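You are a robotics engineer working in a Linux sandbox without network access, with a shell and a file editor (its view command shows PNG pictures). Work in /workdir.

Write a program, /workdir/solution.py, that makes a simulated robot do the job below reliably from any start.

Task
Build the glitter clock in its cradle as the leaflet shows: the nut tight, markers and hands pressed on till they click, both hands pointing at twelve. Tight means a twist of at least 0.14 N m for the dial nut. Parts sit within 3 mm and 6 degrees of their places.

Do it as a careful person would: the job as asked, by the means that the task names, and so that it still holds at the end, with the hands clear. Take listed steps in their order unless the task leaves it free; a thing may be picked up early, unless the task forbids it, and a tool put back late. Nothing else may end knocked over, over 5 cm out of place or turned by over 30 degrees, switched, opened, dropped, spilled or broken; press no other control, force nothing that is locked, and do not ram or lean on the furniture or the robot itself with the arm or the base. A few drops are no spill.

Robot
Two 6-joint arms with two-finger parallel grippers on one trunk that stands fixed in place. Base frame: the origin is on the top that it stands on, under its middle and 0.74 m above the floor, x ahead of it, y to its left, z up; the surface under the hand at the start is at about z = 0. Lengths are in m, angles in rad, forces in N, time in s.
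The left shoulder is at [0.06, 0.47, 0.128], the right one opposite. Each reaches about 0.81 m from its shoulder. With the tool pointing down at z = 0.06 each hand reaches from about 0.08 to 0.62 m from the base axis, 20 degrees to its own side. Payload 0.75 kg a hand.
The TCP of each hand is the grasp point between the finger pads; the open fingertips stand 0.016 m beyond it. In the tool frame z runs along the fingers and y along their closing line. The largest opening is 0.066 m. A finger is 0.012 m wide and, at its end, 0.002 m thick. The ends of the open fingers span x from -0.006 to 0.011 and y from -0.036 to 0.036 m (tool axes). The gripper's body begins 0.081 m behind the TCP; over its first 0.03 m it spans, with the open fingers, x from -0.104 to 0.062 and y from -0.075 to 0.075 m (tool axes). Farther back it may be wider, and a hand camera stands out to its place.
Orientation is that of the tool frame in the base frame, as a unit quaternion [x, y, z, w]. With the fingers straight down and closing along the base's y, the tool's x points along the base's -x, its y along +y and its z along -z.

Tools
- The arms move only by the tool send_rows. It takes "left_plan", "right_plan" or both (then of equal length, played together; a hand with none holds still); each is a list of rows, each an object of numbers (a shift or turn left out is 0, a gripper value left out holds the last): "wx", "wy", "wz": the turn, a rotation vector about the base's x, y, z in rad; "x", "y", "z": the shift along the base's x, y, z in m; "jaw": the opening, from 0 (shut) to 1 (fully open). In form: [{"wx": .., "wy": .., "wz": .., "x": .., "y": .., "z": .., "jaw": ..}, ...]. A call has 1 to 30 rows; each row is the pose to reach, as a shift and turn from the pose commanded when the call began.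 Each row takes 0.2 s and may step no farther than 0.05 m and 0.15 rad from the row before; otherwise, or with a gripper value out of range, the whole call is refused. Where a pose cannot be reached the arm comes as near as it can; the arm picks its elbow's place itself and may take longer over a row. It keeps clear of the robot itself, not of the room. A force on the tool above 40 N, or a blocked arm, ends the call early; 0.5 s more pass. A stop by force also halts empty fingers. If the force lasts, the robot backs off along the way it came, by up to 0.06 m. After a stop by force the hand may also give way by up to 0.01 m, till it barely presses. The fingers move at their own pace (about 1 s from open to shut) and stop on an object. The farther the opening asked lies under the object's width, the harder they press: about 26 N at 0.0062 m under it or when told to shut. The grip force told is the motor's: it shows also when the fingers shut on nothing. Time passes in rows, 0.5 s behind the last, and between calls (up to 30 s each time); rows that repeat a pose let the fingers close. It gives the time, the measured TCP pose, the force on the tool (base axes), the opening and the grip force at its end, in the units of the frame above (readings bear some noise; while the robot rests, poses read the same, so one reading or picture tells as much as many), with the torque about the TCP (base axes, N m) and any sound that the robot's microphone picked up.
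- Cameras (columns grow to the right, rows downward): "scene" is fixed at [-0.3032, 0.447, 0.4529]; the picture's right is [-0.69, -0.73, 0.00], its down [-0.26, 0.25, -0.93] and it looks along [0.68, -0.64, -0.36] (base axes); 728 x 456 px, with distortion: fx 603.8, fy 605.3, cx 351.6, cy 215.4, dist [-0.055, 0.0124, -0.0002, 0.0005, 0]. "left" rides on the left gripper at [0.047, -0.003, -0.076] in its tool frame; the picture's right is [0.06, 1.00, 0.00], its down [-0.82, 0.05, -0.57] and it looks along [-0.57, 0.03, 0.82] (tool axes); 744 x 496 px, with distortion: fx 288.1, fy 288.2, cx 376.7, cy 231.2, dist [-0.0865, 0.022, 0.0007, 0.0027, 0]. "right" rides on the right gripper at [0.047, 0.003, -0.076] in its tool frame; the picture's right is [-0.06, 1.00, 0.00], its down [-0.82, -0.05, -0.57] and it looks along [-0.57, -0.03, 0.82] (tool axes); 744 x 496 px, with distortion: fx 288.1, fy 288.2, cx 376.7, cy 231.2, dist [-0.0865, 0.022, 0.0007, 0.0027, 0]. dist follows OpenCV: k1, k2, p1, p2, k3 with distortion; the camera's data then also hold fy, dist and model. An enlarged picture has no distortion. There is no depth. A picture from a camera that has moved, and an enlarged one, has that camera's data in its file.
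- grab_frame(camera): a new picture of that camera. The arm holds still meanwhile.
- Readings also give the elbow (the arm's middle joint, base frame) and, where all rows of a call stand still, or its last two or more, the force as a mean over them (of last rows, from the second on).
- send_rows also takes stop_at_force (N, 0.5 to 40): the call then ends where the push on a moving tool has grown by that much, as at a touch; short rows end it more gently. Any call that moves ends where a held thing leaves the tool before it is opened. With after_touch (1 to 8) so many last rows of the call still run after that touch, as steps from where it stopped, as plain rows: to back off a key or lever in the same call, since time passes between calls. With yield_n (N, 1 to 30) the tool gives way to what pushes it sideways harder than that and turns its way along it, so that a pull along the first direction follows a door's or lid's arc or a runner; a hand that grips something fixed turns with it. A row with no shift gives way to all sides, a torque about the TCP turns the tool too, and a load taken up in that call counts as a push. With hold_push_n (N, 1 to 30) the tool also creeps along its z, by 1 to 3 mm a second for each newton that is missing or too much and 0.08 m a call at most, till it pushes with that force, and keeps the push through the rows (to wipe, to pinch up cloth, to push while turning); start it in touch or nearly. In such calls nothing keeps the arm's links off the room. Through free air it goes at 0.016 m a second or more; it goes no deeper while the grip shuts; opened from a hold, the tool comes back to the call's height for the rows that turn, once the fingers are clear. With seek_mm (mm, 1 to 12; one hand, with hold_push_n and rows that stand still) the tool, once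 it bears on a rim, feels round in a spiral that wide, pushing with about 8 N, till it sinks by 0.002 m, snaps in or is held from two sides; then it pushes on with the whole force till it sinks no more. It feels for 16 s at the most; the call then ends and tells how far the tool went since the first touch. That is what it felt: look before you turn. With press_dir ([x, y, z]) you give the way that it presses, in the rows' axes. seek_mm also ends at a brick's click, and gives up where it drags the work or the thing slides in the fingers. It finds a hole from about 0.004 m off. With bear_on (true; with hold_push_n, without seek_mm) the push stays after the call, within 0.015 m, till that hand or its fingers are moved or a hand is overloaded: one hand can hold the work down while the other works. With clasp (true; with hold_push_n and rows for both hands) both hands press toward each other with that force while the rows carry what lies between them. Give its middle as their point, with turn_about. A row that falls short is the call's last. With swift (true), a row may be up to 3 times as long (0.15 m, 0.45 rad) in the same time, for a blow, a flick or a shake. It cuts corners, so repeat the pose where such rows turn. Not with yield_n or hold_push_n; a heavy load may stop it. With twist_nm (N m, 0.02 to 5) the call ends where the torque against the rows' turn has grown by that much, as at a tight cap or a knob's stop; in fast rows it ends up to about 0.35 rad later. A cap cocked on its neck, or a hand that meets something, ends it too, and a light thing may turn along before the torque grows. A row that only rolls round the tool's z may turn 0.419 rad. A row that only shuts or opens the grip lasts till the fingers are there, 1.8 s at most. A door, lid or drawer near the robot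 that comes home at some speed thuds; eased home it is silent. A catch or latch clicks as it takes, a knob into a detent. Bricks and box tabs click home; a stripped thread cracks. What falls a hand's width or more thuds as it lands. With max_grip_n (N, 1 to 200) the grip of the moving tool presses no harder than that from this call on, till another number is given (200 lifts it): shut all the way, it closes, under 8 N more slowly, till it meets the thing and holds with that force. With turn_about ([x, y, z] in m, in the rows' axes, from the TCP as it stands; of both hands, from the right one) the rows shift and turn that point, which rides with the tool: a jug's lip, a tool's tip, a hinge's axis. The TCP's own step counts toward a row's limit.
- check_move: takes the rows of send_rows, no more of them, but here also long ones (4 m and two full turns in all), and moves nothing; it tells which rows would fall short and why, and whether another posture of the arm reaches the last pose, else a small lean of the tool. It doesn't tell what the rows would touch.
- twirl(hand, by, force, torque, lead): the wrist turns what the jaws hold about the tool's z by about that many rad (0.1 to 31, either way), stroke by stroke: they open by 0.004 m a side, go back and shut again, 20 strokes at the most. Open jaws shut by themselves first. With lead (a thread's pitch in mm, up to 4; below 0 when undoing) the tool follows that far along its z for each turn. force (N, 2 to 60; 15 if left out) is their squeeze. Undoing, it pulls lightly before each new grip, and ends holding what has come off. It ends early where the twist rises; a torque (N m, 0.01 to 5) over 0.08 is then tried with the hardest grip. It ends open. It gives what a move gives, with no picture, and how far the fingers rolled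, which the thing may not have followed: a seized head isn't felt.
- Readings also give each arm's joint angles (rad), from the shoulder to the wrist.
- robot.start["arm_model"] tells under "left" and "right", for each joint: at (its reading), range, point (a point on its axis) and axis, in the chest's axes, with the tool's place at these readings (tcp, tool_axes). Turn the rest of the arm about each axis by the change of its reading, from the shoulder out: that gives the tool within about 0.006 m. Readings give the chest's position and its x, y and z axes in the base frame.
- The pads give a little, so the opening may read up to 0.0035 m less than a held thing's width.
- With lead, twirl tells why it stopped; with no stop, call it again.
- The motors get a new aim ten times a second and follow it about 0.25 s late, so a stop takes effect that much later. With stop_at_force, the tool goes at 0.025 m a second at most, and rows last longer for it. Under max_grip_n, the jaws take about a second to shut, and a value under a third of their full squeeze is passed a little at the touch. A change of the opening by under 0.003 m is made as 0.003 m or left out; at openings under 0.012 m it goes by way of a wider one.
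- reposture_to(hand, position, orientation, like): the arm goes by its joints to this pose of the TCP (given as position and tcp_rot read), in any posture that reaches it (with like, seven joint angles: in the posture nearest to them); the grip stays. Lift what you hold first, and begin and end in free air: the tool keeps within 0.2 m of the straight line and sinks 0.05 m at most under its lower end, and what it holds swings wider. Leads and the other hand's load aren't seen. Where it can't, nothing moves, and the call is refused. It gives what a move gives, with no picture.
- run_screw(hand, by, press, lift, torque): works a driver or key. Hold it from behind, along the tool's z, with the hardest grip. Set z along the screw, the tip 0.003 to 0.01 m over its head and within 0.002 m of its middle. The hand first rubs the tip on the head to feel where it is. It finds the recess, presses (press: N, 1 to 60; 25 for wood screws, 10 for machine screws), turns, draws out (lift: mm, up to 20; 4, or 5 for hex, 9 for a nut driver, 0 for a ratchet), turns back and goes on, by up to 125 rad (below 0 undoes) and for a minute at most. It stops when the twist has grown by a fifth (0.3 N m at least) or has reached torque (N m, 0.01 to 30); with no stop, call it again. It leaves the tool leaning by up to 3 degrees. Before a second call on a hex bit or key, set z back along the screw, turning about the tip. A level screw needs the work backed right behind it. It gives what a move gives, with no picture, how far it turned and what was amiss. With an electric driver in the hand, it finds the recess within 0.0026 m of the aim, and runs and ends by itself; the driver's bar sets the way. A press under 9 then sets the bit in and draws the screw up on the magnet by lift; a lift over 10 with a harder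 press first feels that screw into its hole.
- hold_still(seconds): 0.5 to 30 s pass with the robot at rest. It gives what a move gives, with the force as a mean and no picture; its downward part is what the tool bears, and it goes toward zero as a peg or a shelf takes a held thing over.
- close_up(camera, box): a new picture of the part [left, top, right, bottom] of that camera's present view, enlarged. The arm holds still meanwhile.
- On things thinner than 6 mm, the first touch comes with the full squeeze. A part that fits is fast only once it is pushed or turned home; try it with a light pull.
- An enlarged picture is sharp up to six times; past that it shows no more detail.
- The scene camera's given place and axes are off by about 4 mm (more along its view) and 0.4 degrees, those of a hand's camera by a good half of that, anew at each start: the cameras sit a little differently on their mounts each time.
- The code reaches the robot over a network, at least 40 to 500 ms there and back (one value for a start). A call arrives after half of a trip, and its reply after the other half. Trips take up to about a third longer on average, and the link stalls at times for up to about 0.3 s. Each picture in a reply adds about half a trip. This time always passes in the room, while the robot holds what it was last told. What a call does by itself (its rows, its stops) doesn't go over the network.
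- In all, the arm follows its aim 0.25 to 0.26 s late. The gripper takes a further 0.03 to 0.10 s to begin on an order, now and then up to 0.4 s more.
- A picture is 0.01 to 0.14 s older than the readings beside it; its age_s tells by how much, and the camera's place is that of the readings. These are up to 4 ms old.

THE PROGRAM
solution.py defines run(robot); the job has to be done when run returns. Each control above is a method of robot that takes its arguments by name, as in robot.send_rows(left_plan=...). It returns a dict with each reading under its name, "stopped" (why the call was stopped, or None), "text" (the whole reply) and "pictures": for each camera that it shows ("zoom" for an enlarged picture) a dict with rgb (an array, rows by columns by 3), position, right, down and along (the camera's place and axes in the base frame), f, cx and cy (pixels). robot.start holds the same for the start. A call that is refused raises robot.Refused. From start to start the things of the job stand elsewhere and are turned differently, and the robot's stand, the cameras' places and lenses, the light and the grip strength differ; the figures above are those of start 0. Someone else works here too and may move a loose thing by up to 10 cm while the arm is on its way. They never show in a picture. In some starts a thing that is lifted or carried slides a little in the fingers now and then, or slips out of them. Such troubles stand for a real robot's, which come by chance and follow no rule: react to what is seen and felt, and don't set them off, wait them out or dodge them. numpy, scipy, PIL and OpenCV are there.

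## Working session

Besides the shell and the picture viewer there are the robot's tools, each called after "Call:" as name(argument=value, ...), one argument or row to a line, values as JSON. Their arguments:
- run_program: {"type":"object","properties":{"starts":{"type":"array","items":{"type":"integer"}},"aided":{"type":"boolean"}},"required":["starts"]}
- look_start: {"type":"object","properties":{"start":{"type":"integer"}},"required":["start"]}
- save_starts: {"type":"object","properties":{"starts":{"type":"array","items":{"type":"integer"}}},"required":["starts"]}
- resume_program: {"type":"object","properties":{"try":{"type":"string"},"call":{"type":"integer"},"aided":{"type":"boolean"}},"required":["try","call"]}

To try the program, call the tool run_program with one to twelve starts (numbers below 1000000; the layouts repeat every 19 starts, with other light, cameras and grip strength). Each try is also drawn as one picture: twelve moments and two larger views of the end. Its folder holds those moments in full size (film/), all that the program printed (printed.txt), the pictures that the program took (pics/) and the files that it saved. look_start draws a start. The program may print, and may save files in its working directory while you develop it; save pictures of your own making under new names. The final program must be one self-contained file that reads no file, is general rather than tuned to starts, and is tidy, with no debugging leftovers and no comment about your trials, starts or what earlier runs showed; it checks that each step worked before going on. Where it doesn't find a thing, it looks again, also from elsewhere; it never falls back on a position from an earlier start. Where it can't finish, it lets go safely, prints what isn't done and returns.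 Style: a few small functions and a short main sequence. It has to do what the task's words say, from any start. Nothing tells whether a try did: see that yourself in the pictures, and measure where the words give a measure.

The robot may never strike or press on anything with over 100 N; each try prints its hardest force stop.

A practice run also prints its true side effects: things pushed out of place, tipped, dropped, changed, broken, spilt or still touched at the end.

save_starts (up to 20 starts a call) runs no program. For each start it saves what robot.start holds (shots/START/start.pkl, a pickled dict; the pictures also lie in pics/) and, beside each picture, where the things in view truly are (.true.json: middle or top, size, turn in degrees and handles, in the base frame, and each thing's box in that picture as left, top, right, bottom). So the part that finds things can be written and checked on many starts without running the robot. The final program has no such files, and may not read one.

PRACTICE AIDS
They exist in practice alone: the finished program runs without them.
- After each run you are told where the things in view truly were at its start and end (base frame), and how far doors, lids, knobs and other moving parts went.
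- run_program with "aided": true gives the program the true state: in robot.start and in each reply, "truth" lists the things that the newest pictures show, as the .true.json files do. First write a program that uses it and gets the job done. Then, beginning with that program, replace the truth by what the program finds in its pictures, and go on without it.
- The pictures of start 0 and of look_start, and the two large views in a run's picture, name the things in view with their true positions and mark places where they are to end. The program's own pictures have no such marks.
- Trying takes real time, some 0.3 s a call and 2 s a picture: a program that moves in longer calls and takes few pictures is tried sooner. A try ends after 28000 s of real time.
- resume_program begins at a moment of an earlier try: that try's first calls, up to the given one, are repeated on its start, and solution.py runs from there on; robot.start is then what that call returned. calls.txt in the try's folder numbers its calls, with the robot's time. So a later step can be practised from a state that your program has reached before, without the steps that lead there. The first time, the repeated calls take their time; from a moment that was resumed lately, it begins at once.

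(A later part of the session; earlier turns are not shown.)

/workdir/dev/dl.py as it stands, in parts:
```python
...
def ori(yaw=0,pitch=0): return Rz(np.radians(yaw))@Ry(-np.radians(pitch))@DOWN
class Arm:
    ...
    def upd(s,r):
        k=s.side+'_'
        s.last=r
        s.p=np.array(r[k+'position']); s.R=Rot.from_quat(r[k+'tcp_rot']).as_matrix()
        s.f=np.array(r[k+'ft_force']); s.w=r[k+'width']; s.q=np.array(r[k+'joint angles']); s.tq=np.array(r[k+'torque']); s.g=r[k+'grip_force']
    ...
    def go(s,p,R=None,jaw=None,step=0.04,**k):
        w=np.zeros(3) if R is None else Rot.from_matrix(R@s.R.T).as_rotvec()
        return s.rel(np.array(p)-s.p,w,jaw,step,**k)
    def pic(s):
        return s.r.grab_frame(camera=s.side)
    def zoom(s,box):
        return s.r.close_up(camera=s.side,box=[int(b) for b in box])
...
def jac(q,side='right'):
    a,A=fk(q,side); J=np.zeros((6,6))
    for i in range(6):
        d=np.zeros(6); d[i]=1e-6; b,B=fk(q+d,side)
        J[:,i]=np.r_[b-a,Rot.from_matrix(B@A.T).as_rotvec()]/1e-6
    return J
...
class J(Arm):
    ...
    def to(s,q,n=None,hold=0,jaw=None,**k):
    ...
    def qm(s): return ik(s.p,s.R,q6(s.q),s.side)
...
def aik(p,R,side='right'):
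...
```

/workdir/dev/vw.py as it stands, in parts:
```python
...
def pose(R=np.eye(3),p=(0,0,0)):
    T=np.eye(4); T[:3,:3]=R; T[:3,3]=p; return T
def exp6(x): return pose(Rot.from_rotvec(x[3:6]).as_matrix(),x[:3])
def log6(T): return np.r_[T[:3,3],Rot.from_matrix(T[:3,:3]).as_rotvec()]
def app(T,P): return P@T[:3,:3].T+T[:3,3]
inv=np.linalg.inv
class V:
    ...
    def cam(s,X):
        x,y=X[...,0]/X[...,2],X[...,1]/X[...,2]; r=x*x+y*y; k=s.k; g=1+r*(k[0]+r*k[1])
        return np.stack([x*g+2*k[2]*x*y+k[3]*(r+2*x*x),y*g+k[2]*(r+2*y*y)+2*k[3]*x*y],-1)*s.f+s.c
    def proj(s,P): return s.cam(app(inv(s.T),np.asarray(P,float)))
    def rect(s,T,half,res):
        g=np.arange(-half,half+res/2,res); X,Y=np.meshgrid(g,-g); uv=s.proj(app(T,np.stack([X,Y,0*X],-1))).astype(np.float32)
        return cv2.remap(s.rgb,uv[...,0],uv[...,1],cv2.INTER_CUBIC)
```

View /tmp/med0.png

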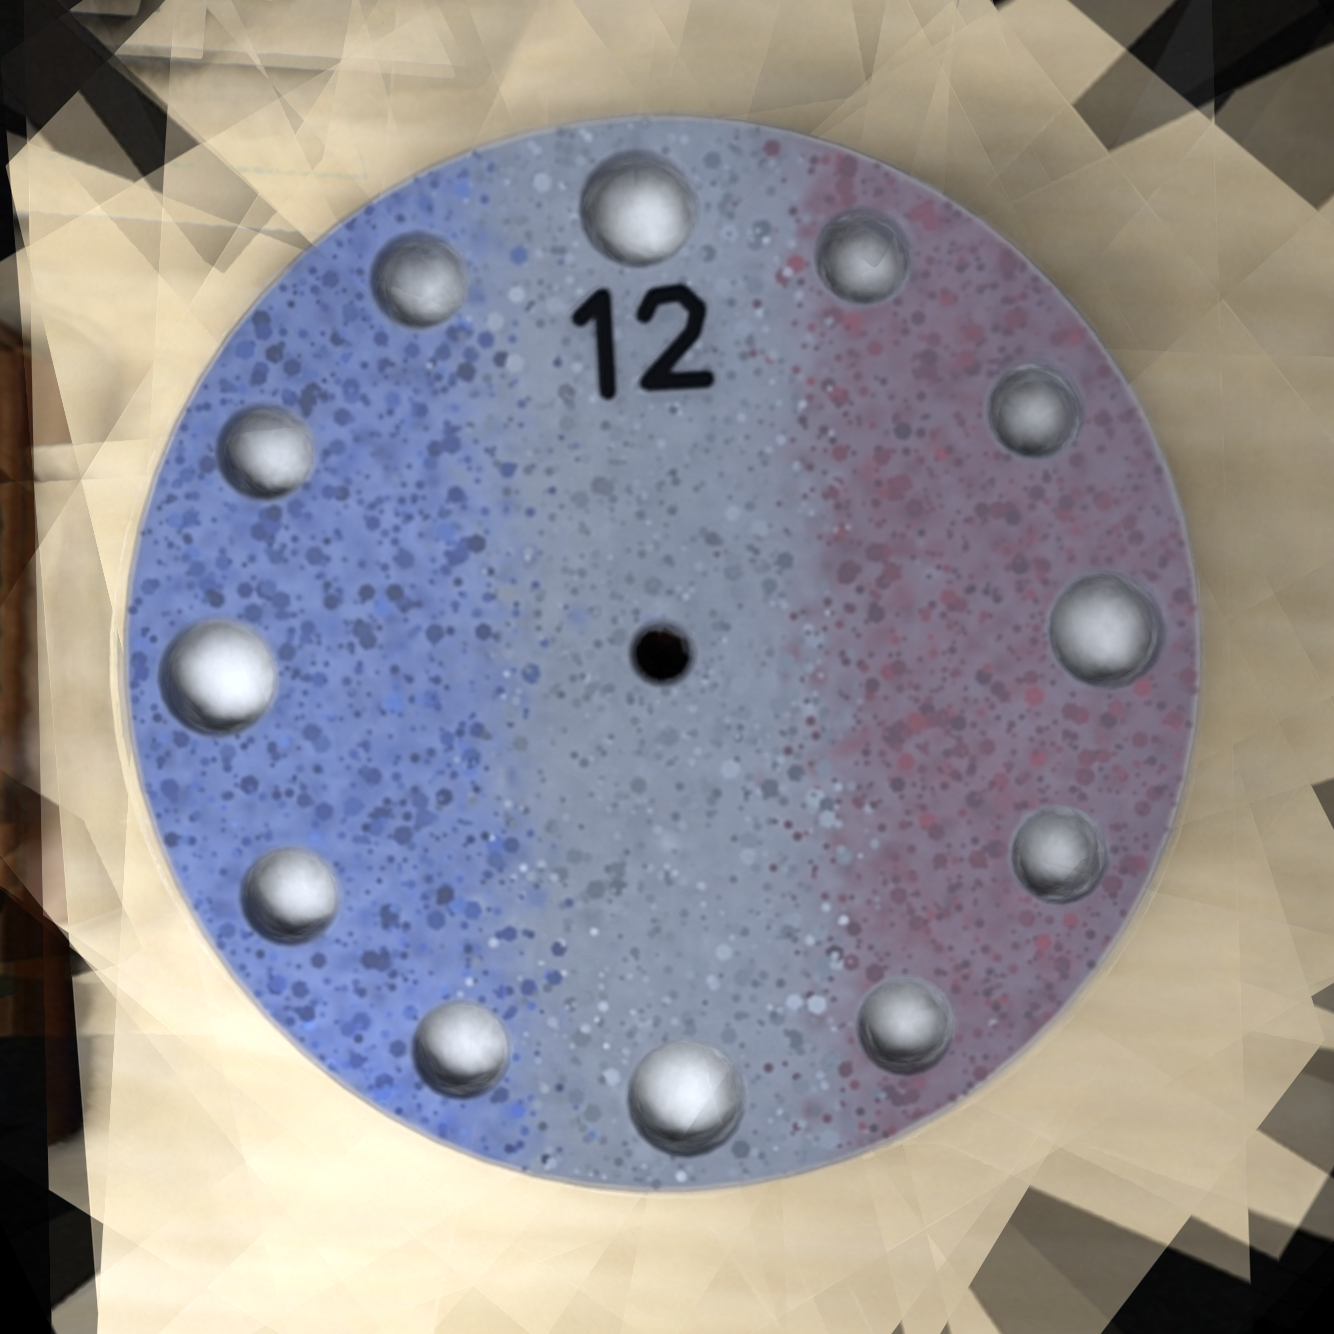

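```bash
cd /workdir; kill -- -$(cat /tmp/bash_jobs.1000/87021279b6f8/pid); export OMP_NUM_THREADS=1 OPENBLAS_NUM_THREADS=1; sed -i 's/\[:120\]/[:40]/g; s/loss=.soft_l1.)/loss="soft_l1",max_nfev=12,x_scale="jac")/' dev/ba_dial.py; time (for s in 2 8; do python3 dev/ba_dial.py $s & done; wait; python3 dev/ba_dial.py 11); python3 - <<'E'
import cv2,numpy as np
a=[cv2.imread(f'/tmp/med{s}.png')[500:1100,130:730] for s in (0,1,8)]
cv2.imwrite('/tmp/a.png',np.hstack(a))
E
```

```text
120 pairs 40.0
rms 0.1mm 6.583151380712774
117 pairs 39.504273504273506
rms 0.1mm 16.169395087146484
120 pairs 40.0
rms 0.1mm 10.551316080899756
real	5m36.234s
user	10m37.109s
sys	0m4.921s
```

View /tmp/a.png

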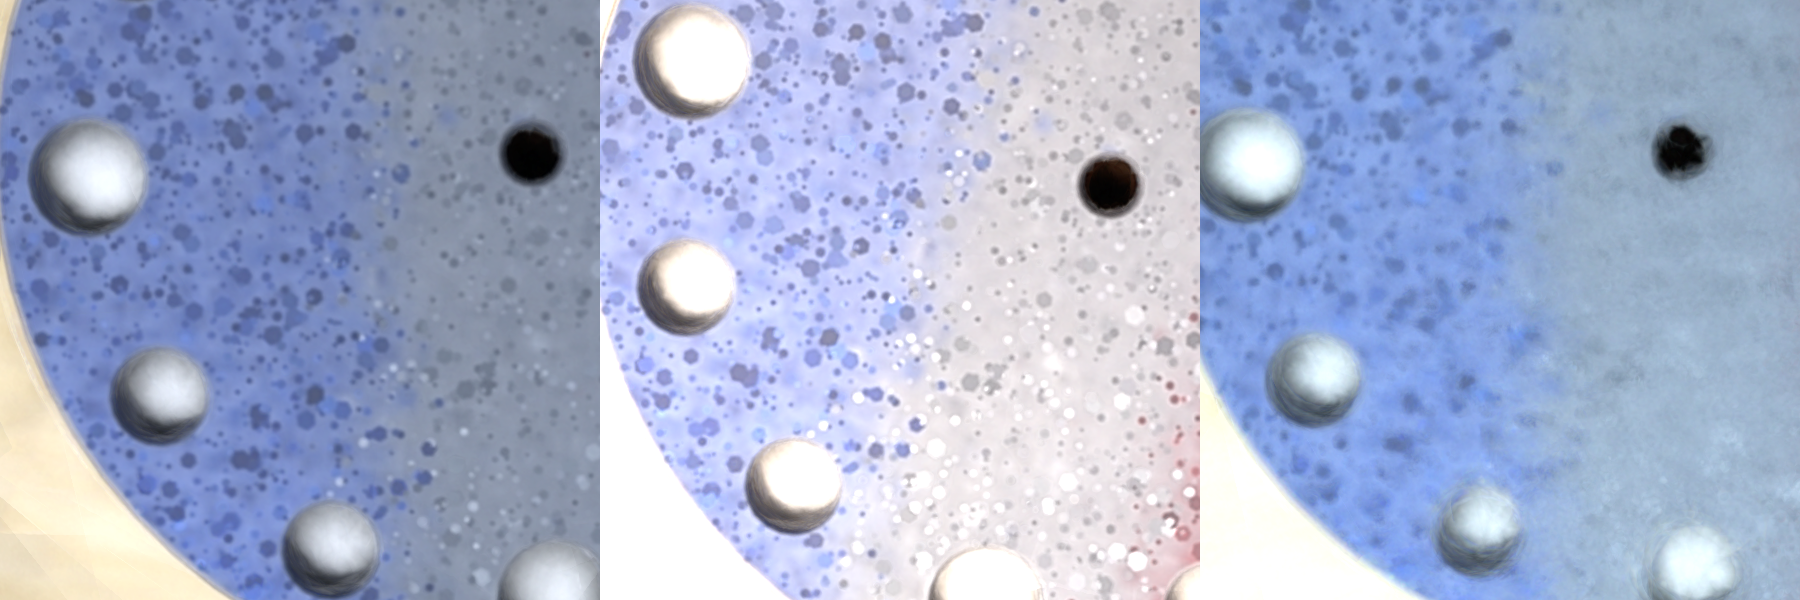

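```bash
cd /workdir; cat > dev/reg.py <<'E'
import sys; sys.path.insert(0,'/workdir/dev')
from vw import *
RES=0.0003; HALF=0.096
def band(rgb):
    g=np.log(rgb.astype(np.float32).mean(2)+10)
    return np.clip(cv2.GaussianBlur(g,(0,0),0.9)-cv2.GaussianBlur(g,(0,0),5),-0.15,0.15)
G=np.arange(-HALF,HALF+RES/2,RES)
PTS=[(i,j) for i in range(70,len(G)-70,22) for j in range(70,len(G)-70,22) if 0.010<np.hypot(G[i],G[j])<0.075 and np.min(np.hypot(G[j]-0.066*np.sin(np.arange(12)*np.pi/6),G[i]-0.066*np.cos(np.arange(12)*np.pi/6)))>0.012]
def fit(v,T,P,uv,sc):
    M=inv(v.T)@T
    r=least_squares(lambda x:(v.cam(app(M@exp6(x),P))-uv).ravel()*sc,np.zeros(6),loss='cauchy',x_scale=[1e-3]*3+[1e-2]*3)
    return T@exp6(r.x),np.linalg.norm(r.fun.reshape(-1,2),axis=1)
def register(v,T,tpl,stages=(50,12,3)):
    for s in stages:
        im=band(v.rect(T,HALF,RES)); P=[];Q=[]; h=16
        for i,j in PTS:
            c=cv2.matchTemplate(im[i-h-s:i+h+s+1,j-h-s:j+h+s+1],tpl[i-h:i+h+1,j-h:j+h+1],cv2.TM_CCOEFF_NORMED)
            a,b=np.unravel_index(c.argmax(),c.shape)
            if c[a,b]<0.45 or min(a,b)==0 or max(a,b)==2*s: continue
            da=0.5*(c[a-1,b]-c[a+1,b])/(c[a-1,b]-2*c[a,b]+c[a+1,b]); db=0.5*(c[a,b-1]-c[a,b+1])/(c[a,b-1]-2*c[a,b]+c[a,b+1])
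            P.append([G[j],-G[i],0]); Q.append([G[j]+(b+db-s)*RES,-G[i]-(a+da-s)*RES,0])
        if len(P)<12: return None,0,0
        P,Q=np.array(P),np.array(Q)
        if s>5:
            _,inl=cv2.findHomography(P[:,:2]*1e3,Q[:,:2]*1e3,cv2.RANSAC,0.6); P,Q=P[inl[:,0]>0],Q[inl[:,0]>0]
        sc=np.linalg.norm(T[:3,3]-v.T[:3,3])/v.f[0]/0.0001
        T,e=fit(v,T,P,v.proj(app(T,Q)),sc)
    return T,(e<2).sum(),np.median(e)
E
cat > /tmp/t.py <<'E'
import sys; sys.path.insert(0,'/workdir/dev')
from reg import *; from dl import Rz
import time
from scipy.ndimage import map_coordinates
med=pickle.load(open('/tmp/ba0.pkl','rb'))['med']; g=med.mean(2)
def circ(c,r0,r1,img,sign):
    c=np.array(c,float)
    for _ in range(3):
        a=np.linspace(0,2*np.pi,90,endpoint=False); rr=np.arange(r0,r1,0.25); d=np.c_[np.cos(a),np.sin(a)]
        P=c+d[:,None]*rr[None,:,None]; pr=map_coordinates(cv2.GaussianBlur(img,(0,0),1),[P[...,1],P[...,0]],order=1); k=(sign*np.gradient(pr,axis=1)).argmax(1)
        Q=c+d*rr[k][:,None]; x=least_squares(lambda x:np.linalg.norm(Q-x[:2],axis=1)-x[2],[*c,rr[k].mean()],loss='cauchy',f_scale=0.5).x; c=x[:2]
    return x
rim=circ((661,654),520,550,np.log((med[...,0]+med[...,1])/med[...,2]),1); print('rim',rim); 
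print('hole',circ((661,654),20,40,g,1))
S=[]
for k in range(12):
    a=np.radians(30*k-3); r=58 if k%3==0 else 48
    x=circ((661+444.5*np.sin(a),654-444.5*np.cos(a)),r-5,r+5,g,1); S.append(x); print(k,np.round(x,1),np.round(np.hypot(*(x[:2]-rim[:2]))/rim[2]*80,2),np.round(x[2]/rim[2]*160,2))
S=np.array(S); ang=np.mean([(np.arctan2(x[0]-rim[0],rim[1]-x[1])-k*np.pi/6+np.pi)%(2*np.pi)-np.pi for k,x in enumerate(S)]); print(np.degrees(ang),S[:,:2].mean(0))
X,Y=np.meshgrid(G,G); sc=rim[2]/0.08; c,s=np.cos(ang),np.sin(ang)
tp=cv2.remap(cv2.GaussianBlur(med,(0,0),0.7),(rim[0]+sc*(c*X-s*Y)).astype(np.float32),(rim[1]+sc*(s*X+c*Y)).astype(np.float32),cv2.INTER_LINEAR)
np.save('dev/tpl.npy',tp); tpl=band(tp)
out={}
for s in (0,1,2,8,11):
    L=[l for l in pickle.load(open(f'runs/007_start{s}/log.pkl','rb')) if l['tag'].startswith('gl')]
    t=[t for t in L[0]['truth'] if t['name'].startswith('gl')][0]
    D=pose(Rz(np.radians(t['yaw'])),np.array(t['centre'])+[0,0,0.005]); out[s]=[]; t0=time.time(); info=[]
    for l in L:
        v=V(l['zoom']); T,n,e=register(v,D,tpl,(53,30,8,3)); info.append((int(n),round(e,2)))
        if T is not None: out[s].append(dict(Tc=D@inv(T)@v.T,T0=v.T0,T1=V(l['pic']).T0,D=D,**{k:l[k] for k in('qc','q','qr','f')}))
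    print(s,time.time()-t0,[(a,float(b)) for a,b in info])
pickle.dump(out,open('/tmp/poses.pkl','wb'))
E
export OMP_NUM_THREADS=1 OPENBLAS_NUM_THREADS=1; python3 /tmp/t.py
```

```text
rim [665.3672 651.6111 536.6698]
hole [658.4652 657.0763  27.4056]
0 [637.8 208.2  58.7] 66.23 17.5
1 [861.9 255.1  47.9] 65.96 14.27
2 [1033.4  410.6   45.8] 65.58 13.66
3 [1106.5  629.9   57.4] 65.83 17.13
4 [1059.4  855.4   48. ] 66.14 14.31
5 [ 905.1 1027.6   47.5] 66.48 14.15
6 [ 686.3 1097.3   59.2] 66.51 17.66
7 [ 461.  1049.2   49.6] 66.64 14.8
8 [289.1 895.7  49.3] 66.86 14.69
9 [217.2 676.7  59.2] 66.91 17.65
10 [263.2 451.   47.7] 66.99 14.22
11 [418.  279.3  48.3] 66.64 14.41
-3.0960421742403934 [661.5804 653.0039]
0 8.011481523513794 [(169, 0.57), (231, 0.41), (239, 0.35), (268, 0.27), (261, 0.28), (264, 0.28), (242, 0.33), (274, 0.29), (277, 0.22), (272, 0.27), (254, 0.32), (261, 0.32), (249, 0.29), (257, 0.32), (261, 0.31), (259, 0.35)]
1 7.38646388053894 [(174, 0.58), (203, 0.62), (194, 0.58), (233, 0.41), (234, 0.32), (259, 0.28), (263, 0.26), (270, 0.27), (251, 0.27), (277, 0.23), (258, 0.28), (261, 0.34), (255, 0.3), (259, 0.3), (260, 0.29), (247, 0.4)]
2 8.175241708755493 [(178, 0.64), (144, 0.68), (146, 0.53), (275, 0.31), (276, 0.33), (253, 0.35), (271, 0.35), (250, 0.35), (248, 0.39), (263, 0.37), (269, 0.34), (267, 0.32), (276, 0.31), (256, 0.4), (258, 0.41), (259, 0.34)]
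8 7.38102388381958 [(178, 0.62), (179, 0.82), (224, 0.51), (238, 0.38), (262, 0.35), (259, 0.34), (262, 0.35), (270, 0.33), (254, 0.36), (274, 0.3), (260, 0.38), (261, 0.33), (251, 0.36), (265, 0.39), (264, 0.32), (261, 0.42)]
11 7.973085165023804 [(189, 0.58), (184, 0.7), (244, 0.37), (268, 0.29), (260, 0.28), (261, 0.27), (249, 0.34), (276, 0.29), (263, 0.27), (278, 0.25), (259, 0.3), (261, 0.3), (257, 0.3), (263, 0.29), (263, 0.28), (256, 0.32)]/tmp/t.py:13: RuntimeWarning: divide by zero encountered in divide
  rim=circ((661,654),520,550,np.log((med[...,0]+med[...,1])/med[...,2]),1); print('rim',rim);
/tmp/t.py:13: RuntimeWarning: invalid value encountered in divide
  rim=circ((661,654),520,550,np.log((med[...,0]+med[...,1])/med[...,2]),1); print('rim',rim);
/tmp/t.py:13: RuntimeWarning: divide by zero encountered in log
  rim=circ((661,654),520,550,np.log((med[...,0]+med[...,1])/med[...,2]),1); print('rim',rim);
```

```bash
cd /workdir; sed -i 's/^S=np.array(S); ang/S=np.array(S); rim=np.r_[S[:,:2].mean(0),np.linalg.norm(S[:,:2]-S[:,:2].mean(0),axis=1).mean()*80\/66]; ang/' /tmp/t.py; export OMP_NUM_THREADS=1 OPENBLAS_NUM_THREADS=1; python3 /tmp/t.py >/dev/null 2>&1; cat > /tmp/t2.py <<'E'
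import sys; sys.path.insert(0,'/workdir/dev')
from vw import *; from dl import *
np.set_printoptions(precision=1,suppress=True,linewidth=170)
O=pickle.load(open('/tmp/poses.pkl','rb'))
Rc=np.array([[-0.06,0.998,0],[-0.8176,-0.049,-0.5736],[-0.5725,-0.0344,0.8192]]).T
CAM=pose(Rot.from_matrix(Rc).as_matrix(),[0.047,0.003,-0.076])
for s in (0,1):
    print('start',s)
    for l in O[s]:
        Tt=l['Tc']@inv(CAM); Tr=l['T0']@inv(CAM); qr=ik(Tr[:3,3],Tr[:3,:3],l['q']); qt=ik(Tt[:3,3],Tt[:3,:3],qr)
        print('q',np.degrees(qr).round(),'dq mrad',(qt-qr)*1e3,'dp',(Tt[:3,3]-Tr[:3,3])*1e3,'dw deg',np.degrees(Rot.from_matrix(Tt[:3,:3]@Tr[:3,:3].T).as_rotvec()),'tool',np.degrees(log6(inv(Tr)@Tt)[3:]))
E
python3 /tmp/t2.py
```

```text
start 0
q [ -10.    9.  102.   14.   80. -125.] dq mrad [ -0.7  -0.8  12.1   9.  -26.9 -50. ] dp [ 2.1  0.9 -3.2] dw deg [ 0.5 -1.6  2.2] tool [ 1.   0.2 -2.6]
q [   0.    2.  102.   -2.   78. -121.] dq mrad [ -0.5  -2.1  12.6   7.3 -25.  -43.9] dp [ 1.5  1.3 -3. ] dw deg [ 0.5 -0.7  2.4] tool [ 0.9  0.1 -2.4]
q [  10.   -1.  113.  -14.   67. -105.] dq mrad [  0.    2.2   6.6   4.6 -22.3 -38.6] dp [ 2.1  1.6 -2.7] dw deg [ 0.3 -0.2  2.3] tool [ 0.8 -0.1 -2.2]
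q [  9.  -1. 105. -12.  79. -84.] dq mrad [ -3.4  -0.9   9.9   6.2 -22.6 -42.9] dp [ 1.6  0.5 -2.9] dw deg [ 0.5 -0.2  2.4] tool [ 0.7 -0.4 -2.3]
q [-11.  -6. 110.  10.  76. -77.] dq mrad [ -6.2  -3.1  13.    7.6 -24.  -53.2] dp [ 1.2 -1.  -2.5] dw deg [ 0.  -1.4  2.3] tool [ 0.8 -0.6 -2.5]
q [-11.  -8. 111.  10.  75. -71.] dq mrad [ -6.6  -2.3  12.7   7.8 -24.4 -54. ] dp [ 1.5 -1.2 -2.7] dw deg [ 0.  -1.3  2.3] tool [ 0.7 -0.6 -2.5]
q [ -5. -12. 128.  12.  51. -36.] dq mrad [ -6.2   0.1  10.5  10.4 -24.  -55.2] dp [ 1.5 -1.2 -2. ] dw deg [-0.5 -1.2  2.1] tool [ 0.3 -0.9 -2.3]
q [ 10.  17.  77. -10. 109. -26.] dq mrad [ -4.8 -15.2  32.1   7.1 -28.8 -44.4] dp [-2.3 -1.2 -4. ] dw deg [1.5 0.  2.3] tool [-0.1 -0.8 -2.6]
q [ 2.  1. 95.  5. 92. 38.] dq mrad [ -2.7 -17.3  29.9   7.9 -25.2 -48.9] dp [-3.   0.6 -2.8] dw deg [ 0.8 -1.   2.4] tool [-0.8 -0.3 -2.6]
q [ -9.  14.  84.  16. 102.  40.] dq mrad [ -3.9 -19.6  37.5   6.4 -29.4 -55.6] dp [-3.6  0.7 -3.2] dw deg [ 1.1 -1.7  2.1] tool [-0.9 -0.3 -2.8]
q [  9.  -6. 116.  -5.  65.  42.] dq mrad [ -2.1  -9.4  19.9   6.1 -22.8 -43.8] dp [-1.7  0.3 -2.6] dw deg [ 0.2 -0.5  2.4] tool [-0.7 -0.3 -2.3]
q [ -3.   1. 109.  10.  71.  83.] dq mrad [  1.9 -11.8  24.5   9.1 -26.3 -46.1] dp [-1.9  2.2 -2.6] dw deg [ 0.4 -1.2  2.3] tool [-0.8  0.3 -2.5]
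q [ 10.   1. 110.  -8.  69.  85.] dq mrad [  2.2  -8.9  21.4   6.6 -23.5 -38.7] dp [-2.2  1.8 -3.1] dw deg [ 0.5 -0.3  2.3] tool [-0.7  0.3 -2.3]
q [ 20.   1. 105. -15.  78. 105.] dq mrad [  4.8  -8.8  21.4   7.4 -21.  -34.1] dp [-2.8  2.5 -3.6] dw deg [0.5 0.2 2.3] tool [-0.5  0.6 -2.3]
q [ 19.   1. 100. -12.  82. 105.] dq mrad [  5.8 -10.9  23.7   8.3 -22.2 -34.4] dp [-3.   2.9 -3.5] dw deg [0.6 0.1 2.4] tool [-0.5  0.6 -2.4]
q [  2.   1. 104.   4.  75. 119.] dq mrad [  5.5  -9.7  21.9   7.7 -26.  -40.3] dp [-1.2  3.3 -2.8] dw deg [ 0.4 -0.9  2.4] tool [-0.5  0.7 -2.4]
start 1
q [   4.   -2.  105.    2.   83. -155.] dq mrad [-24.2  28.3 -27.1  46.4  32.6  66.3] dp [ 2.   1.5 -0.6] dw deg [ 2.1  2.3 -5.6] tool [ 1.6 -2.9  5.5]
q [  -8.    0.   97.    8.   92. -135.] dq mrad [-20.7  29.9 -29.9  46.3  35.5  70.2] dp [3.1 1.9 0.9] dw deg [ 2.3  2.3 -5.1] tool [ 0.6 -3.4  5. ]
q [  -7.   -1.  115.   14.   77. -123.] dq mrad [-21.7  27.5 -25.1  45.9  34.7  70. ] dp [3.2 2.3 1.6] dw deg [ 2.2  2.9 -5.6] tool [-0.1 -3.4  5.8]
q [   6.   -9.  114.   -2.   77. -115.] dq mrad [-29.8  27.1 -22.5  46.7  30.6  61.2] dp [ 0.8  0.4 -1.5] dw deg [ 2.2  2.2 -5.9] tool [-0.8 -3.3  5.8]
q [ 18. -11. 123. -14.  68. -98.] dq mrad [-38.9  23.2 -18.6  47.8  25.7  52.8] dp [-0.8 -3.1 -3.1] dw deg [ 2.   1.8 -6.5] tool [-1.9 -2.8  6.1]
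q [ 17. -10. 115. -12.  79. -76.] dq mrad [-37.6  21.4 -17.3  47.1  28.3  53.7] dp [-1.4 -2.1 -2.4] dw deg [ 1.9  1.9 -6.1] tool [-2.9 -2.2  5.6]
q [ -7. -19. 122.  10.  75. -73.] dq mrad [-26.5  28.4 -15.2  49.2  27.6  62.6] dp [ 1.5  2.6 -1. ] dw deg [ 3.2  2.6 -5.4] tool [-2.8 -1.9  5.9]
q [ 17.   8.  91.  -7. 106. -19.] dq mrad [-30.5  17.4 -20.6  44.5  40.3  58.8] dp [-2.  -1.4  1.5] dw deg [ 0.5  2.  -5.4] tool [-3.7  1.3  4.2]
q [-5.  4. 99. 17. 97. 42.] dq mrad [-20.3  19.6 -21.1  54.6  39.4  72.4] dp [1.2 3.6 4.8] dw deg [ 2.1  3.2 -4.8] tool [-1.3  3.7  4.7]
q [  8. -10. 106.   6.  90.  44.] dq mrad [-28.   17.2 -12.   54.3  31.5  62.3] dp [-1.6  2.7  0.7] dw deg [ 2.3  2.9 -5.2] tool [-1.   3.7  5.1]
q [ 18. -17. 126.  -6.  66.  51.] dq mrad [-34.7  17.5  -9.6  57.9  24.8  52.5] dp [-3.   0.3 -3. ] dw deg [ 2.7  2.5 -6.2] tool [-0.2  3.6  6.2]
q [  2. -10. 121.  10.  69.  88.] dq mrad [-21.4  21.  -16.5  55.4  29.9  67. ] dp [0.5 4.4 0.6] dw deg [ 3.   2.8 -5.8] tool [1.8 3.  6.2]
q [ 18. -10. 120.  -8.  69.  94.] dq mrad [-29.4  18.2 -13.3  54.7  25.6  59.1] dp [-2.4  0.8 -2.6] dw deg [ 2.3  2.2 -6.3] tool [2.2 2.8 6.1]
q [ 29.  -7. 113. -15.  79. 114.] dq mrad [-33.6  15.4 -11.7  52.   22.7  56.6] dp [-2.6 -1.5 -3.1] dw deg [ 1.8  1.8 -6.2] tool [3.1 2.  5.6]
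q [ 28.  -7. 109. -11.  83. 115.] dq mrad [-32.6  16.1 -12.6  52.5  24.6  57.4] dp [-2.3 -0.8 -2.6] dw deg [ 1.8  2.1 -6. ] tool [3.1 2.  5.4]
q [  8. -10. 115.   4.  73. 125.] dq mrad [-23.6  24.  -19.4  53.2  27.3  65.7] dp [ 0.8  3.3 -0.8] dw deg [ 2.7  2.5 -5.8] tool [3.1 1.3 6. ]
```

```bash
cd /workdir; cat > /tmp/t3.py <<'E'
import sys; sys.path.insert(0,'/workdir/dev')
from vw import *; from dl import *
np.set_printoptions(precision=1,suppress=True,linewidth=170)
O=pickle.load(open('/tmp/poses.pkl','rb'))
Rc=np.array([[-0.06,0.998,0],[-0.8176,-0.049,-0.5736],[-0.5725,-0.0344,0.8192]]).T
CAM=pose(Rot.from_matrix(Rc).as_matrix(),[0.047,0.003,-0.076])
for mode in ('off','off+back','off+back+grav'):
  print(mode)
  for s in O:
    Ls=O[s]
    for l in Ls:
        Tr=l['T0']@inv(CAM); l['qq']=ik(Tr[:3,3],Tr[:3,:3],l['q']); J=jac(l['qq']); l['g']=-J[2]
    for i,l in enumerate(Ls): l['sg']=np.sign(l['qc']-Ls[i-1]['qc']) if i else np.zeros(6)
    D=Ls[0]['D']
    def f(x):
        r=[]
        for l in Ls:
            p,R=fk(l['qq']+x[:6]+x[18:24]*l['sg']*('back' in mode)+x[24:30]*l['g']*('grav' in mode))
            M=inv(D)@l['Tc']; M[:3,3]*=1+x[30]
            e=log6(inv(inv(D@exp6(x[12:18]))@pose(R,p)@CAM@exp6(x[6:12]))@M)
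            r.append(e/np.r_[[5e-4]*3,[2e-3]*3])
        return np.r_[np.ravel(r),x/np.r_[[0.05]*6,[0.003]*3,[0.004]*3,[3e-4]*3,1e-4,1e-4,0.005,[0.02]*6,[0.2]*6,0.005]]
    r=least_squares(f,np.zeros(31),x_scale=1e-3,max_nfev=6); x=r.x*1e3; e=r.fun[:6*len(Ls)].reshape(-1,6)
    print(s,'rms mm,mrad',e.std(0)*np.r_[[.5]*3,[2]*3],'off',x[:6],'cam',x[6:12],'scale',x[30].round(1))
    if 'back' in mode: print('      back',x[18:24],'grav',x[24:30],'dial',x[12:18])
E
export OMP_NUM_THREADS=1 OPENBLAS_NUM_THREADS=1; python3 /tmp/t3.py
```

```text
off
0 rms mm,mrad [0.7 0.5 0.6 1.  3.3 2.1] off [  2.4  -4.6  -1.2   6.4  -7.  -17.5] cam [ -2.6  -3.1   2.5   0.2   8.3 -13.3] scale 0.8
1 rms mm,mrad [ 1.6  1.3  2.  33.5 20.6 13. ] off [-13.6   5.3   4.5  11.9   5.3  13.1] cam [ 1.6 -0.5 -1.1  0.8 -7.6 10.6] scale -0.3
2 rms mm,mrad [ 1.3  1.5  1.2 26.3 37.6 23.4] off [ 11.   -0.1  -0.8 -24.3  -0.3  -4.5] cam [-0.8 -0.9 -2.6 -3.1 -1.4 -6.4] scale -0.5
8 rms mm,mrad [ 1.2  1.3  1.6 15.1 15.3 10.9] off [ -6.4  12.4   9.6 -10.5  13.9   9.2] cam [ 2.   2.  -5.8 -0.7 -6.   6.9] scale -1.4
11 rms mm,mrad [ 0.8  1.1  1.2 17.9 13.5  8.7] off [  0.4  -7.7  -6.4 -24.2  -9.1   6.5] cam [ 0.1 -1.7  2.  -0.6 -4.9  4.4] scale 0.5
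off+back
0 rms mm,mrad [0.6 0.5 0.6 0.6 2.4 2.7] off [  1.   -5.3  -0.7   7.   -7.  -16.6] cam [ -2.6  -3.3   2.7   0.3   7.2 -11.6] scale 0.6
      back [ 0.4  1.   0.3 -0.3  0.  -8.4] grav [-0.  0.  0.  0.  0.  0.] dial [-0.2  1.4  0.7 -0.1 -0.  -4.2]
1 rms mm,mrad [ 1.5  1.3  2.  33.5 21.5 12.5] off [-12.5   5.3   4.5  11.7   5.2  11.9] cam [ 1.4 -0.5 -1.1  0.8 -6.9  9.6] scale -0.3
      back [-1.2 -1.1  0.1  0.7 -0.2 11. ] grav [0. 0. 0. 0. 0. 0.] dial [ 0.3 -2.5 -0.9  1.2 -1.1 12.3]
2 rms mm,mrad [ 1.3  1.4  1.2 25.2 35.8 21.5] off [ 10.1  -0.1  -0.7 -22.8  -0.2  -3.9] cam [-0.7 -0.9 -2.4 -3.1 -1.4 -5.6] scale -0.5
      back [ -3.    0.6   0.3 -10.2  -0.1  -3.5] grav [-0.  0.  0.  0.  0.  0.] dial [ 0.9 -1.3 -0.5  0.3  1.8 -9.7]
8 rms mm,mrad [ 1.2  1.2  1.5 15.1 13.9 11.1] off [ -5.4  12.4   9.5 -10.8  13.8   7.9] cam [ 1.9  2.2 -6.  -0.8 -5.2  5.9] scale -1.4
      back [-1.7 -2.4  0.1  0.6 -0.8  7.2] grav [-0.  0.  0.  0.  0.  0.] dial [ 2.8 -4.3 -3.2  0.5  0.9  6.3]
11 rms mm,mrad [ 0.8  1.   1.2 17.8 13.3  8.5] off [  1.1  -7.7  -6.3 -24.2  -9.    5.6] cam [ 0.  -1.8  2.1 -0.6 -4.3  3.7] scale 0.5
      back [ 1.2  0.3 -0.3  1.5 -0.1  4.9] grav [-0.  0.  0.  0.  0.  0.] dial [ 3.2  3.1  1.6 -0.5  0.9  3.2]
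off+back+grav
0 rms mm,mrad [0.6 0.5 0.6 0.6 2.3 2.7] off [  0.9  -4.9  -0.5   7.   -6.9 -16.6] cam [ -2.6  -3.3   2.7   0.3   7.2 -11.6] scale 0.6
      back [ 0.4  1.   0.3 -0.3  0.  -8.4] grav [ 0.  -1.4 -0.4  0.6  0.2  0. ] dial [-0.2  1.4  0.7 -0.1 -0.  -4.2]
1 rms mm,mrad [ 1.5  1.3  2.  33.4 21.3 12.4] off [-12.5   5.1   4.4  11.7   5.1  11.9] cam [ 1.4 -0.5 -1.2  0.8 -6.9  9.6] scale -0.3
      back [-1.2 -1.1  0.1  0.7 -0.2 11. ] grav [ 0.   1.5  1.2  0.  -0.1  0. ] dial [ 0.3 -2.5 -0.9  1.1 -1.1 12.3]
2 rms mm,mrad [ 1.3  1.4  1.2 25.2 35.8 21.5] off [ 10.1  -0.1  -0.7 -22.8  -0.2  -3.9] cam [-0.7 -0.9 -2.4 -3.1 -1.4 -5.6] scale -0.5
      back [ -3.    0.6   0.3 -10.2  -0.1  -3.5] grav [-0.  -0.  -0.2  0.   0.   0. ] dial [ 0.9 -1.3 -0.5  0.3  1.8 -9.7]
8 rms mm,mrad [ 1.2  1.3  1.5 14.9 13.5 10.9] off [ -5.4  12.    9.1 -10.8  13.5   7.9] cam [ 1.9  2.2 -6.1 -0.8 -5.2  5.9] scale -1.5
      back [-1.7 -2.4  0.1  0.7 -0.7  7.2] grav [ 0.   3.5  2.5 -0.1 -0.3  0. ] dial [ 2.8 -4.3 -3.3  0.4  0.9  6.3]
11 rms mm,mrad [ 0.8  1.1  1.3 17.7 13.2  8.4] off [  1.1  -7.3  -6.  -24.3  -8.7   5.6] cam [ 0.  -1.9  2.2 -0.6 -4.3  3.7] scale 0.5
      back [ 1.2  0.3 -0.2  1.5 -0.1  4.9] grav [-0.  -2.4 -1.7  0.2  0.2  0. ] dial [ 3.2  3.1  1.7 -0.5  0.9  3.2]
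```

```bash
cd /workdir; cat >> dev/vw.py <<'E'
def gn(f,x,n=4,h=1e-6):
    x=np.array(x,float)
    for _ in range(n):
        r=f(x); J=np.array([(f(x+h*e)-r)/h for e in np.eye(len(x))]).T; x=x-np.linalg.lstsq(J,r,rcond=None)[0]
    return x,f(x)
E
sed -i 's/r=least_squares(f,np.zeros(31),x_scale=1e-3,max_nfev=6); x=r.x\*1e3; e=r.fun/x,fun=gn(f,np.zeros(31),3); x=x*1e3; e=fun/' /tmp/t3.py; export OMP_NUM_THREADS=1 OPENBLAS_NUM_THREADS=1; python3 /tmp/t3.py
```

```text
off
0 rms mm,mrad [0.5 0.5 0.5 0.6 1.1 1.2] off [ -0.3  -5.9   4.6   7.4 -12.1 -48.1] cam [-2.  -2.6  1.8  0.5 -0.7 -0.7] scale 1.1
1 rms mm,mrad [0.7 0.7 0.7 0.8 1.  1.6] off [-29.5  15.9 -21.2  51.7  39.5  74.6] cam [-0.7 -2.8  2.5  3.6  1.2  1.5] scale -2.6
2 rms mm,mrad [0.2 0.4 0.4 1.9 1.7 1.1] off [ 45.2   2.8  -2.8 -78.9  -0.2 -13.8] cam [-0.5 -0.5 -4.  -3.2  0.2  0.1] scale 3.1
8 rms mm,mrad [0.8 0.7 1.1 0.6 1.  1.6] off [  6.5  26.8 -38.3 -24.9  65.2  46.1] cam [ 1.  -1.8  0.9 -1.5 -1.  -0.4] scale -6.9
11 rms mm,mrad [0.5 0.4 0.6 1.3 1.2 1.1] off [ 23.  -12.4  15.  -48.  -31.5  36.4] cam [-0.3  0.1 -0.5  1.2 -1.5 -0.8] scale 1.7
off+back
0 rms mm,mrad [0.5 0.5 0.5 0.7 1.2 1.1] off [ -0.4  -6.3   5.4   7.4 -12.4 -49.8] cam [-2.  -2.7  1.9  0.5 -0.7 -0.7] scale -0.3
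      back [ 0.2 -0.1 -1.1 -0.3 -0.7  1.8] grav [0. 0. 0. 0. 0. 0.] dial [ 0.1  0.9  0.4 -0.   0.   4.1]
1 rms mm,mrad [0.6 0.7 0.7 0.9 1.  1.6] off [-29.5  16.2 -21.4  51.8  39.3  74.2] cam [-0.6 -2.7  2.2  3.7  1.3  1.5] scale -1.0
      back [-0.2 -0.1  1.2  0.7  1.1  0.5] grav [0. 0. 0. 0. 0. 0.] dial [  0.1  -1.3  -0.4   0.   -0.  -14.5]
2 rms mm,mrad [0.2 0.3 0.3 1.9 1.5 1. ] off [ 44.8   3.3  -3.1 -78.8   0.2 -12.5] cam [-0.5 -0.6 -3.7 -3.1  0.3  0.2] scale 2.2
      back [-0.1  1.3 -0.1  0.5  0.   0.5] grav [0. 0. 0. 0. 0. 0.] dial [ 0.3 -0.4 -0.1 -0.   0.  18.8]
8 rms mm,mrad [0.8 0.6 1.1 0.9 1.  1.7] off [  6.4  27.3 -38.5 -24.8  65.   46.1] cam [ 1.1 -1.5  0.3 -1.6 -0.9 -0.4] scale -4.5
      back [-0.3  0.1  1.7  0.7  1.9  0.2] grav [0. 0. 0. 0. 0. 0.] dial [ 0.6 -1.6 -0.4  0.   0.   1.9]
11 rms mm,mrad [0.5 0.3 0.6 1.2 1.1 1.1] off [ 23.1 -13.   15.3 -48.2 -31.   36.5] cam [-0.3 -0.  -0.3  1.5 -1.7 -0.9] scale 1.2
      back [ 0.2  0.3 -0.8 -1.2 -0.4 -0. ] grav [0. 0. 0. 0. 0. 0.] dial [-0.1  0.9  0.2 -0.   0.  12.1]
off+back+grav
0 rms mm,mrad [0.4 0.4 0.4 1.1 1.4 1. ] off [ -0.4 -10.   21.7   7.4 -11.7 -50.3] cam [-2.  -2.8  2.2  0.3 -0.6 -0.6] scale -1.3
      back [ 0.2 -0.1 -0.3  0.2 -0.2  2.1] grav [ -0.    7.9 -56.4  32.2  29.3   0. ] dial [ 0.1  0.7  0.4 -0.   0.   4.2]
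1 rms mm,mrad [0.6 0.6 0.6 1.5 1.1 1.5] off [-29.4  18.5 -39.8  51.8  36.9  74.4] cam [-0.6 -2.4  1.5  3.6  1.2  1.5] scale 1.4
      back [-0.4  0.1  1.2 -0.1  1.   0.6] grav [ -0.   -3.9  68.1 -40.1 -63.5   0. ] dial [  0.1  -1.   -0.5   0.   -0.  -14.7]
2 rms mm,mrad [0.2 0.3 0.3 1.5 1.  0.7] off [ 44.9   8.2 -12.5 -78.7  -3.3 -12.6] cam [-0.5 -0.5 -3.6 -3.1  0.1  0. ] scale 0.1
      back [-0.   1.3 -0.5  0.  -0.3  0.5] grav [ -0.  -21.2  45.1 -56.7 -35.    0. ] dial [ 0.3 -0.2 -0.   0.   0.  19. ]
8 rms mm,mrad [0.7 0.5 0.7 1.8 1.5 1.6] off [  6.2  34.3 -74.7 -24.8  62.3  46.4] cam [ 1.1 -1.1 -1.  -1.3 -1.3 -0.7] scale 1.0
      back [-0.5  0.5  1.2 -0.3  1.4  0.4] grav [  0.  -16.5 127.7 -69.4 -88.3  -0. ] dial [ 0.4 -1.1 -0.5  0.   0.   1.4]
11 rms mm,mrad [0.4 0.2 0.3 0.8 1.  0.7] off [ 23.1 -22.8  33.  -47.7 -29.4  36.5] cam [-0.3 -0.4  0.6  1.1 -1.1 -0.5] scale -2.2
      back [ 0.3 -0.1 -0.5  0.1 -0.3  0.1] grav [  0.   23.7 -60.6  79.   44.3   0. ] dial [ 0.   0.5  0.2 -0.   0.  12.1]
```

```bash
cd /workdir; cat > /tmp/t4.py <<'E'
import sys; sys.path.insert(0,'/workdir/dev')
from vw import *; from dl import *
np.set_printoptions(precision=1,suppress=True,linewidth=170)
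O=pickle.load(open('/tmp/poses.pkl','rb'))
Rc=np.array([[-0.06,0.998,0],[-0.8176,-0.049,-0.5736],[-0.5725,-0.0344,0.8192]]).T
CAM=pose(Rot.from_matrix(Rc).as_matrix(),[0.047,0.003,-0.076])
for mode in ('base','base+grav'):
  print(mode)
  for s in O:
    Ls=O[s]
    for l in Ls:
        Tr=l['T0']@inv(CAM); l['qq']=ik(Tr[:3,3],Tr[:3,:3],l['q']); J=jac(l['qq']); l['g']=-J[2]
    D=Ls[0]['D']
    def f(x):
        r=[]
        for l in Ls:
            p,R=fk(l['qq']+x[:6]+x[24:30]*l['g']*('grav' in mode)); p=p+x[18:21]
            M=inv(D)@l['Tc']; M[:3,3]*=1+x[30]
            e=log6(inv(inv(D@exp6(x[12:18]))@pose(R,p)@CAM@exp6(x[6:12]))@M)
            r.append(e/np.r_[[3e-4]*3,[1e-3]*3])
        return np.r_[np.ravel(r),x/np.r_[[0.05]*6,[0.003]*3,[0.004]*3,[3e-4]*3,1e-4,1e-4,0.005,[0.03]*6,[0.2]*6,0.005]]
    x,fun=gn(f,np.zeros(31),3); x=x*1e3; e=fun[:6*len(Ls)].reshape(-1,6)
    print(s,'rms mm,mrad',e.std(0)*np.r_[[.3]*3,[1]*3],'off',x[:6],'cam',x[6:12],'scale',x[30].round(1))
    print('      base',x[18:21],'grav',x[24:30],'dial',x[12:18])
E
export OMP_NUM_THREADS=1 OPENBLAS_NUM_THREADS=1; python3 /tmp/t4.py
```

```text
base
0 rms mm,mrad [0.1 0.1 0.1 0.5 0.3 0.3] off [ -5.5   6.  -15.9   7.4  -3.6 -49.1] cam [-2.  -2.5  2.1  0.6 -0.8 -0.8] scale 1.0
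      base [-5.5  1.6 -2. ] grav [0. 0. 0. 0. 0. 0.] dial [ 0.   0.   0.  -0.   0.   0.1]
1 rms mm,mrad [0.2 0.2 0.2 0.5 0.7 0.5] off [-13.9  -4.4   8.3  51.9  30.3  75.2] cam [-0.6 -1.5 -0.7  3.7  1.2  1.5] scale 1.3
      base [ 8.7 -3.4  0. ] grav [0. 0. 0. 0. 0. 0.] dial [-0.  -0.  -0.   0.  -0.1  0.1]
2 rms mm,mrad [0.2 0.3 0.4 1.5 1.5 0.8] off [ 19.1  -7.3   8.4 -80.3  -1.6 -18.5] cam [-0.6  1.1 -6.7 -3.  -0.1 -0.1] scale 3.2
      base [ 2.6  5.9 -2.5] grav [0. 0. 0. 0. 0. 0.] dial [ 0.  -0.   0.  -0.1  0.1 -0.2]
8 rms mm,mrad [0.2 0.2 0.2 0.6 0.6 0.4] off [  2.5   0.6  -2.2 -25.3  55.4  44.8] cam [ 1.1  0.2 -3.7 -1.6 -1.  -0.4] scale -0.8
      base [10.2  1.6 -0.7] grav [0. 0. 0. 0. 0. 0.] dial [ 0. -0.  0. -0. -0. -0.]
11 rms mm,mrad [0.1 0.1 0.1 1.5 1.  0.8] off [  9.3  -0.7  -2.2 -48.  -26.2  34.7] cam [-0.3 -0.2  0.6  1.3 -1.6 -0.8] scale -0.6
      base [-5.6  4.1 -0.6] grav [0. 0. 0. 0. 0. 0.] dial [ 0.  0.  0.  0.  0. -0.]
base+grav
0 rms mm,mrad [0.1 0.1 0.1 0.4 0.4 0.3] off [ -5.4   4.9 -17.7   7.4  -3.9 -49.1] cam [-2.  -2.5  2.   0.6 -0.8 -0.7] scale 1.4
      base [-5.6  1.6 -2. ] grav [  0.    4.5   5.7  -3.1 -11.5  -0. ] dial [ 0.   0.   0.  -0.   0.   0.1]
1 rms mm,mrad [0.2 0.2 0.2 0.5 0.6 0.5] off [-14.2  -8.2  15.7  51.8  30.7  75. ] cam [-0.6 -1.2 -1.1  3.6  1.2  1.5] scale 0.8
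      base [ 9.4 -3.2 -0.7] grav [ -0.    4.2 -19.1   4.1   3.6   0. ] dial [-0.  -0.   0.   0.  -0.1  0.1]
2 rms mm,mrad [0.2 0.3 0.3 1.  0.8 0.7] off [ 18.9  -6.2   7.1 -80.4  -3.2 -18.7] cam [-0.6  1.4 -7.1 -3.3 -0.4 -0.3] scale 3.6
      base [ 2.1  5.9 -2.9] grav [  0.   -0.9   1.7 -55.6 -27.2   0. ] dial [ 0.  -0.   0.   0.   0.1 -0.2]
8 rms mm,mrad [0.1 0.2 0.2 0.4 0.5 0.4] off [  2.5   3.   -2.8 -25.3  55.1  44.9] cam [ 1.1  0.2 -3.8 -1.6 -1.  -0.5] scale -0.7
      base [10.   1.6 -0.8] grav [ -0.   -6.1   0.6 -12.4  -9.9  -0. ] dial [ 0. -0.  0.  0. -0. -0.]
11 rms mm,mrad [0.1 0.1 0.1 0.6 0.6 0.5] off [  9.5 -12.5   5.  -47.9 -25.7  34.9] cam [-0.3 -0.3  0.7  1.3 -1.4 -0.7] scale -1.0
      base [-4.4  4.2 -0.8] grav [ -0.   22.9 -12.1  52.6  11.2   0. ] dial [ 0.   0.   0.   0.   0.  -0.1]
```

```bash
cd /workdir
cat > solution.py <<'E'
import sys; sys.path.insert(0,'/workdir/dev')
from dl import *
np.set_printoptions(precision=1,suppress=True,linewidth=170)
def extra(r): return [l for l in r['text'].split('\n') if not l.startswith(('left','right_','chest','t:','right joints'))]
def run(robot):
    L=Arm(robot,'left'); R=J(robot,'right')
    L.go([0.25,0.4,0.25],ori(0,0))
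    print(robot.check_move(right_plan=[dict(x=0.0)])['text']); print(robot.check_move(right_plan=[dict(x=0.5)])['text'])
    p=np.array([0.24,-0.31,0.12]); Rm=ori(30,0)
    r=robot.reposture_to(hand='right',position=list(p),orientation=list(Rot.from_matrix(Rm).as_quat())); R.upd(r); print(extra(r),r['t'])
    R.qc=aik(p,Rm)
    def rec(tag):
        tau=jac(R.qm()).T@np.r_[R.f,R.tq]
        print(tag,'t',R.last['t'],'p',R.p*1e3,'lag',(R.qc-R.qm())*1e3,'f',R.f,'tau*10',tau*10,'w',R.w,R.g,extra(R.last))
        R.log.append((R.qc-R.qm(),tau))
    rec('repost'); q0=R.qc.copy()
    for s in (1,-1,1,-1):
        R.to(q0+s*0.08); R.to(q0,hold=2); rec(s)
    R.upd(robot.hold_still(seconds=1)); rec('hold');R.upd(robot.hold_still(seconds=3)); rec('hold');R.upd(robot.hold_still(seconds=10)); rec('hold')
    for j in (1,0.6,0.3,0.1,0):
        R.to(q0,jaw=j); rec(f'jaw{j}'); R.pic()
        h=42 if j<0.4 else 75
        R.zoom([385-h*1.5,190-h,385+h*1.5,190+h])
    for z in (0.03,0.015,0.005,-0.005,-0.015,-0.025,-0.035,-0.045,-0.025,-0.005,0.015,0.035):
        R.to(aik([0.24,-0.31,z],Rm),hold=3); rec(z)
    R.to(q0,jaw=1)
    pickle.dump(R.log,open('log.pkl','wb'))
E
```

```text
(no output)
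```

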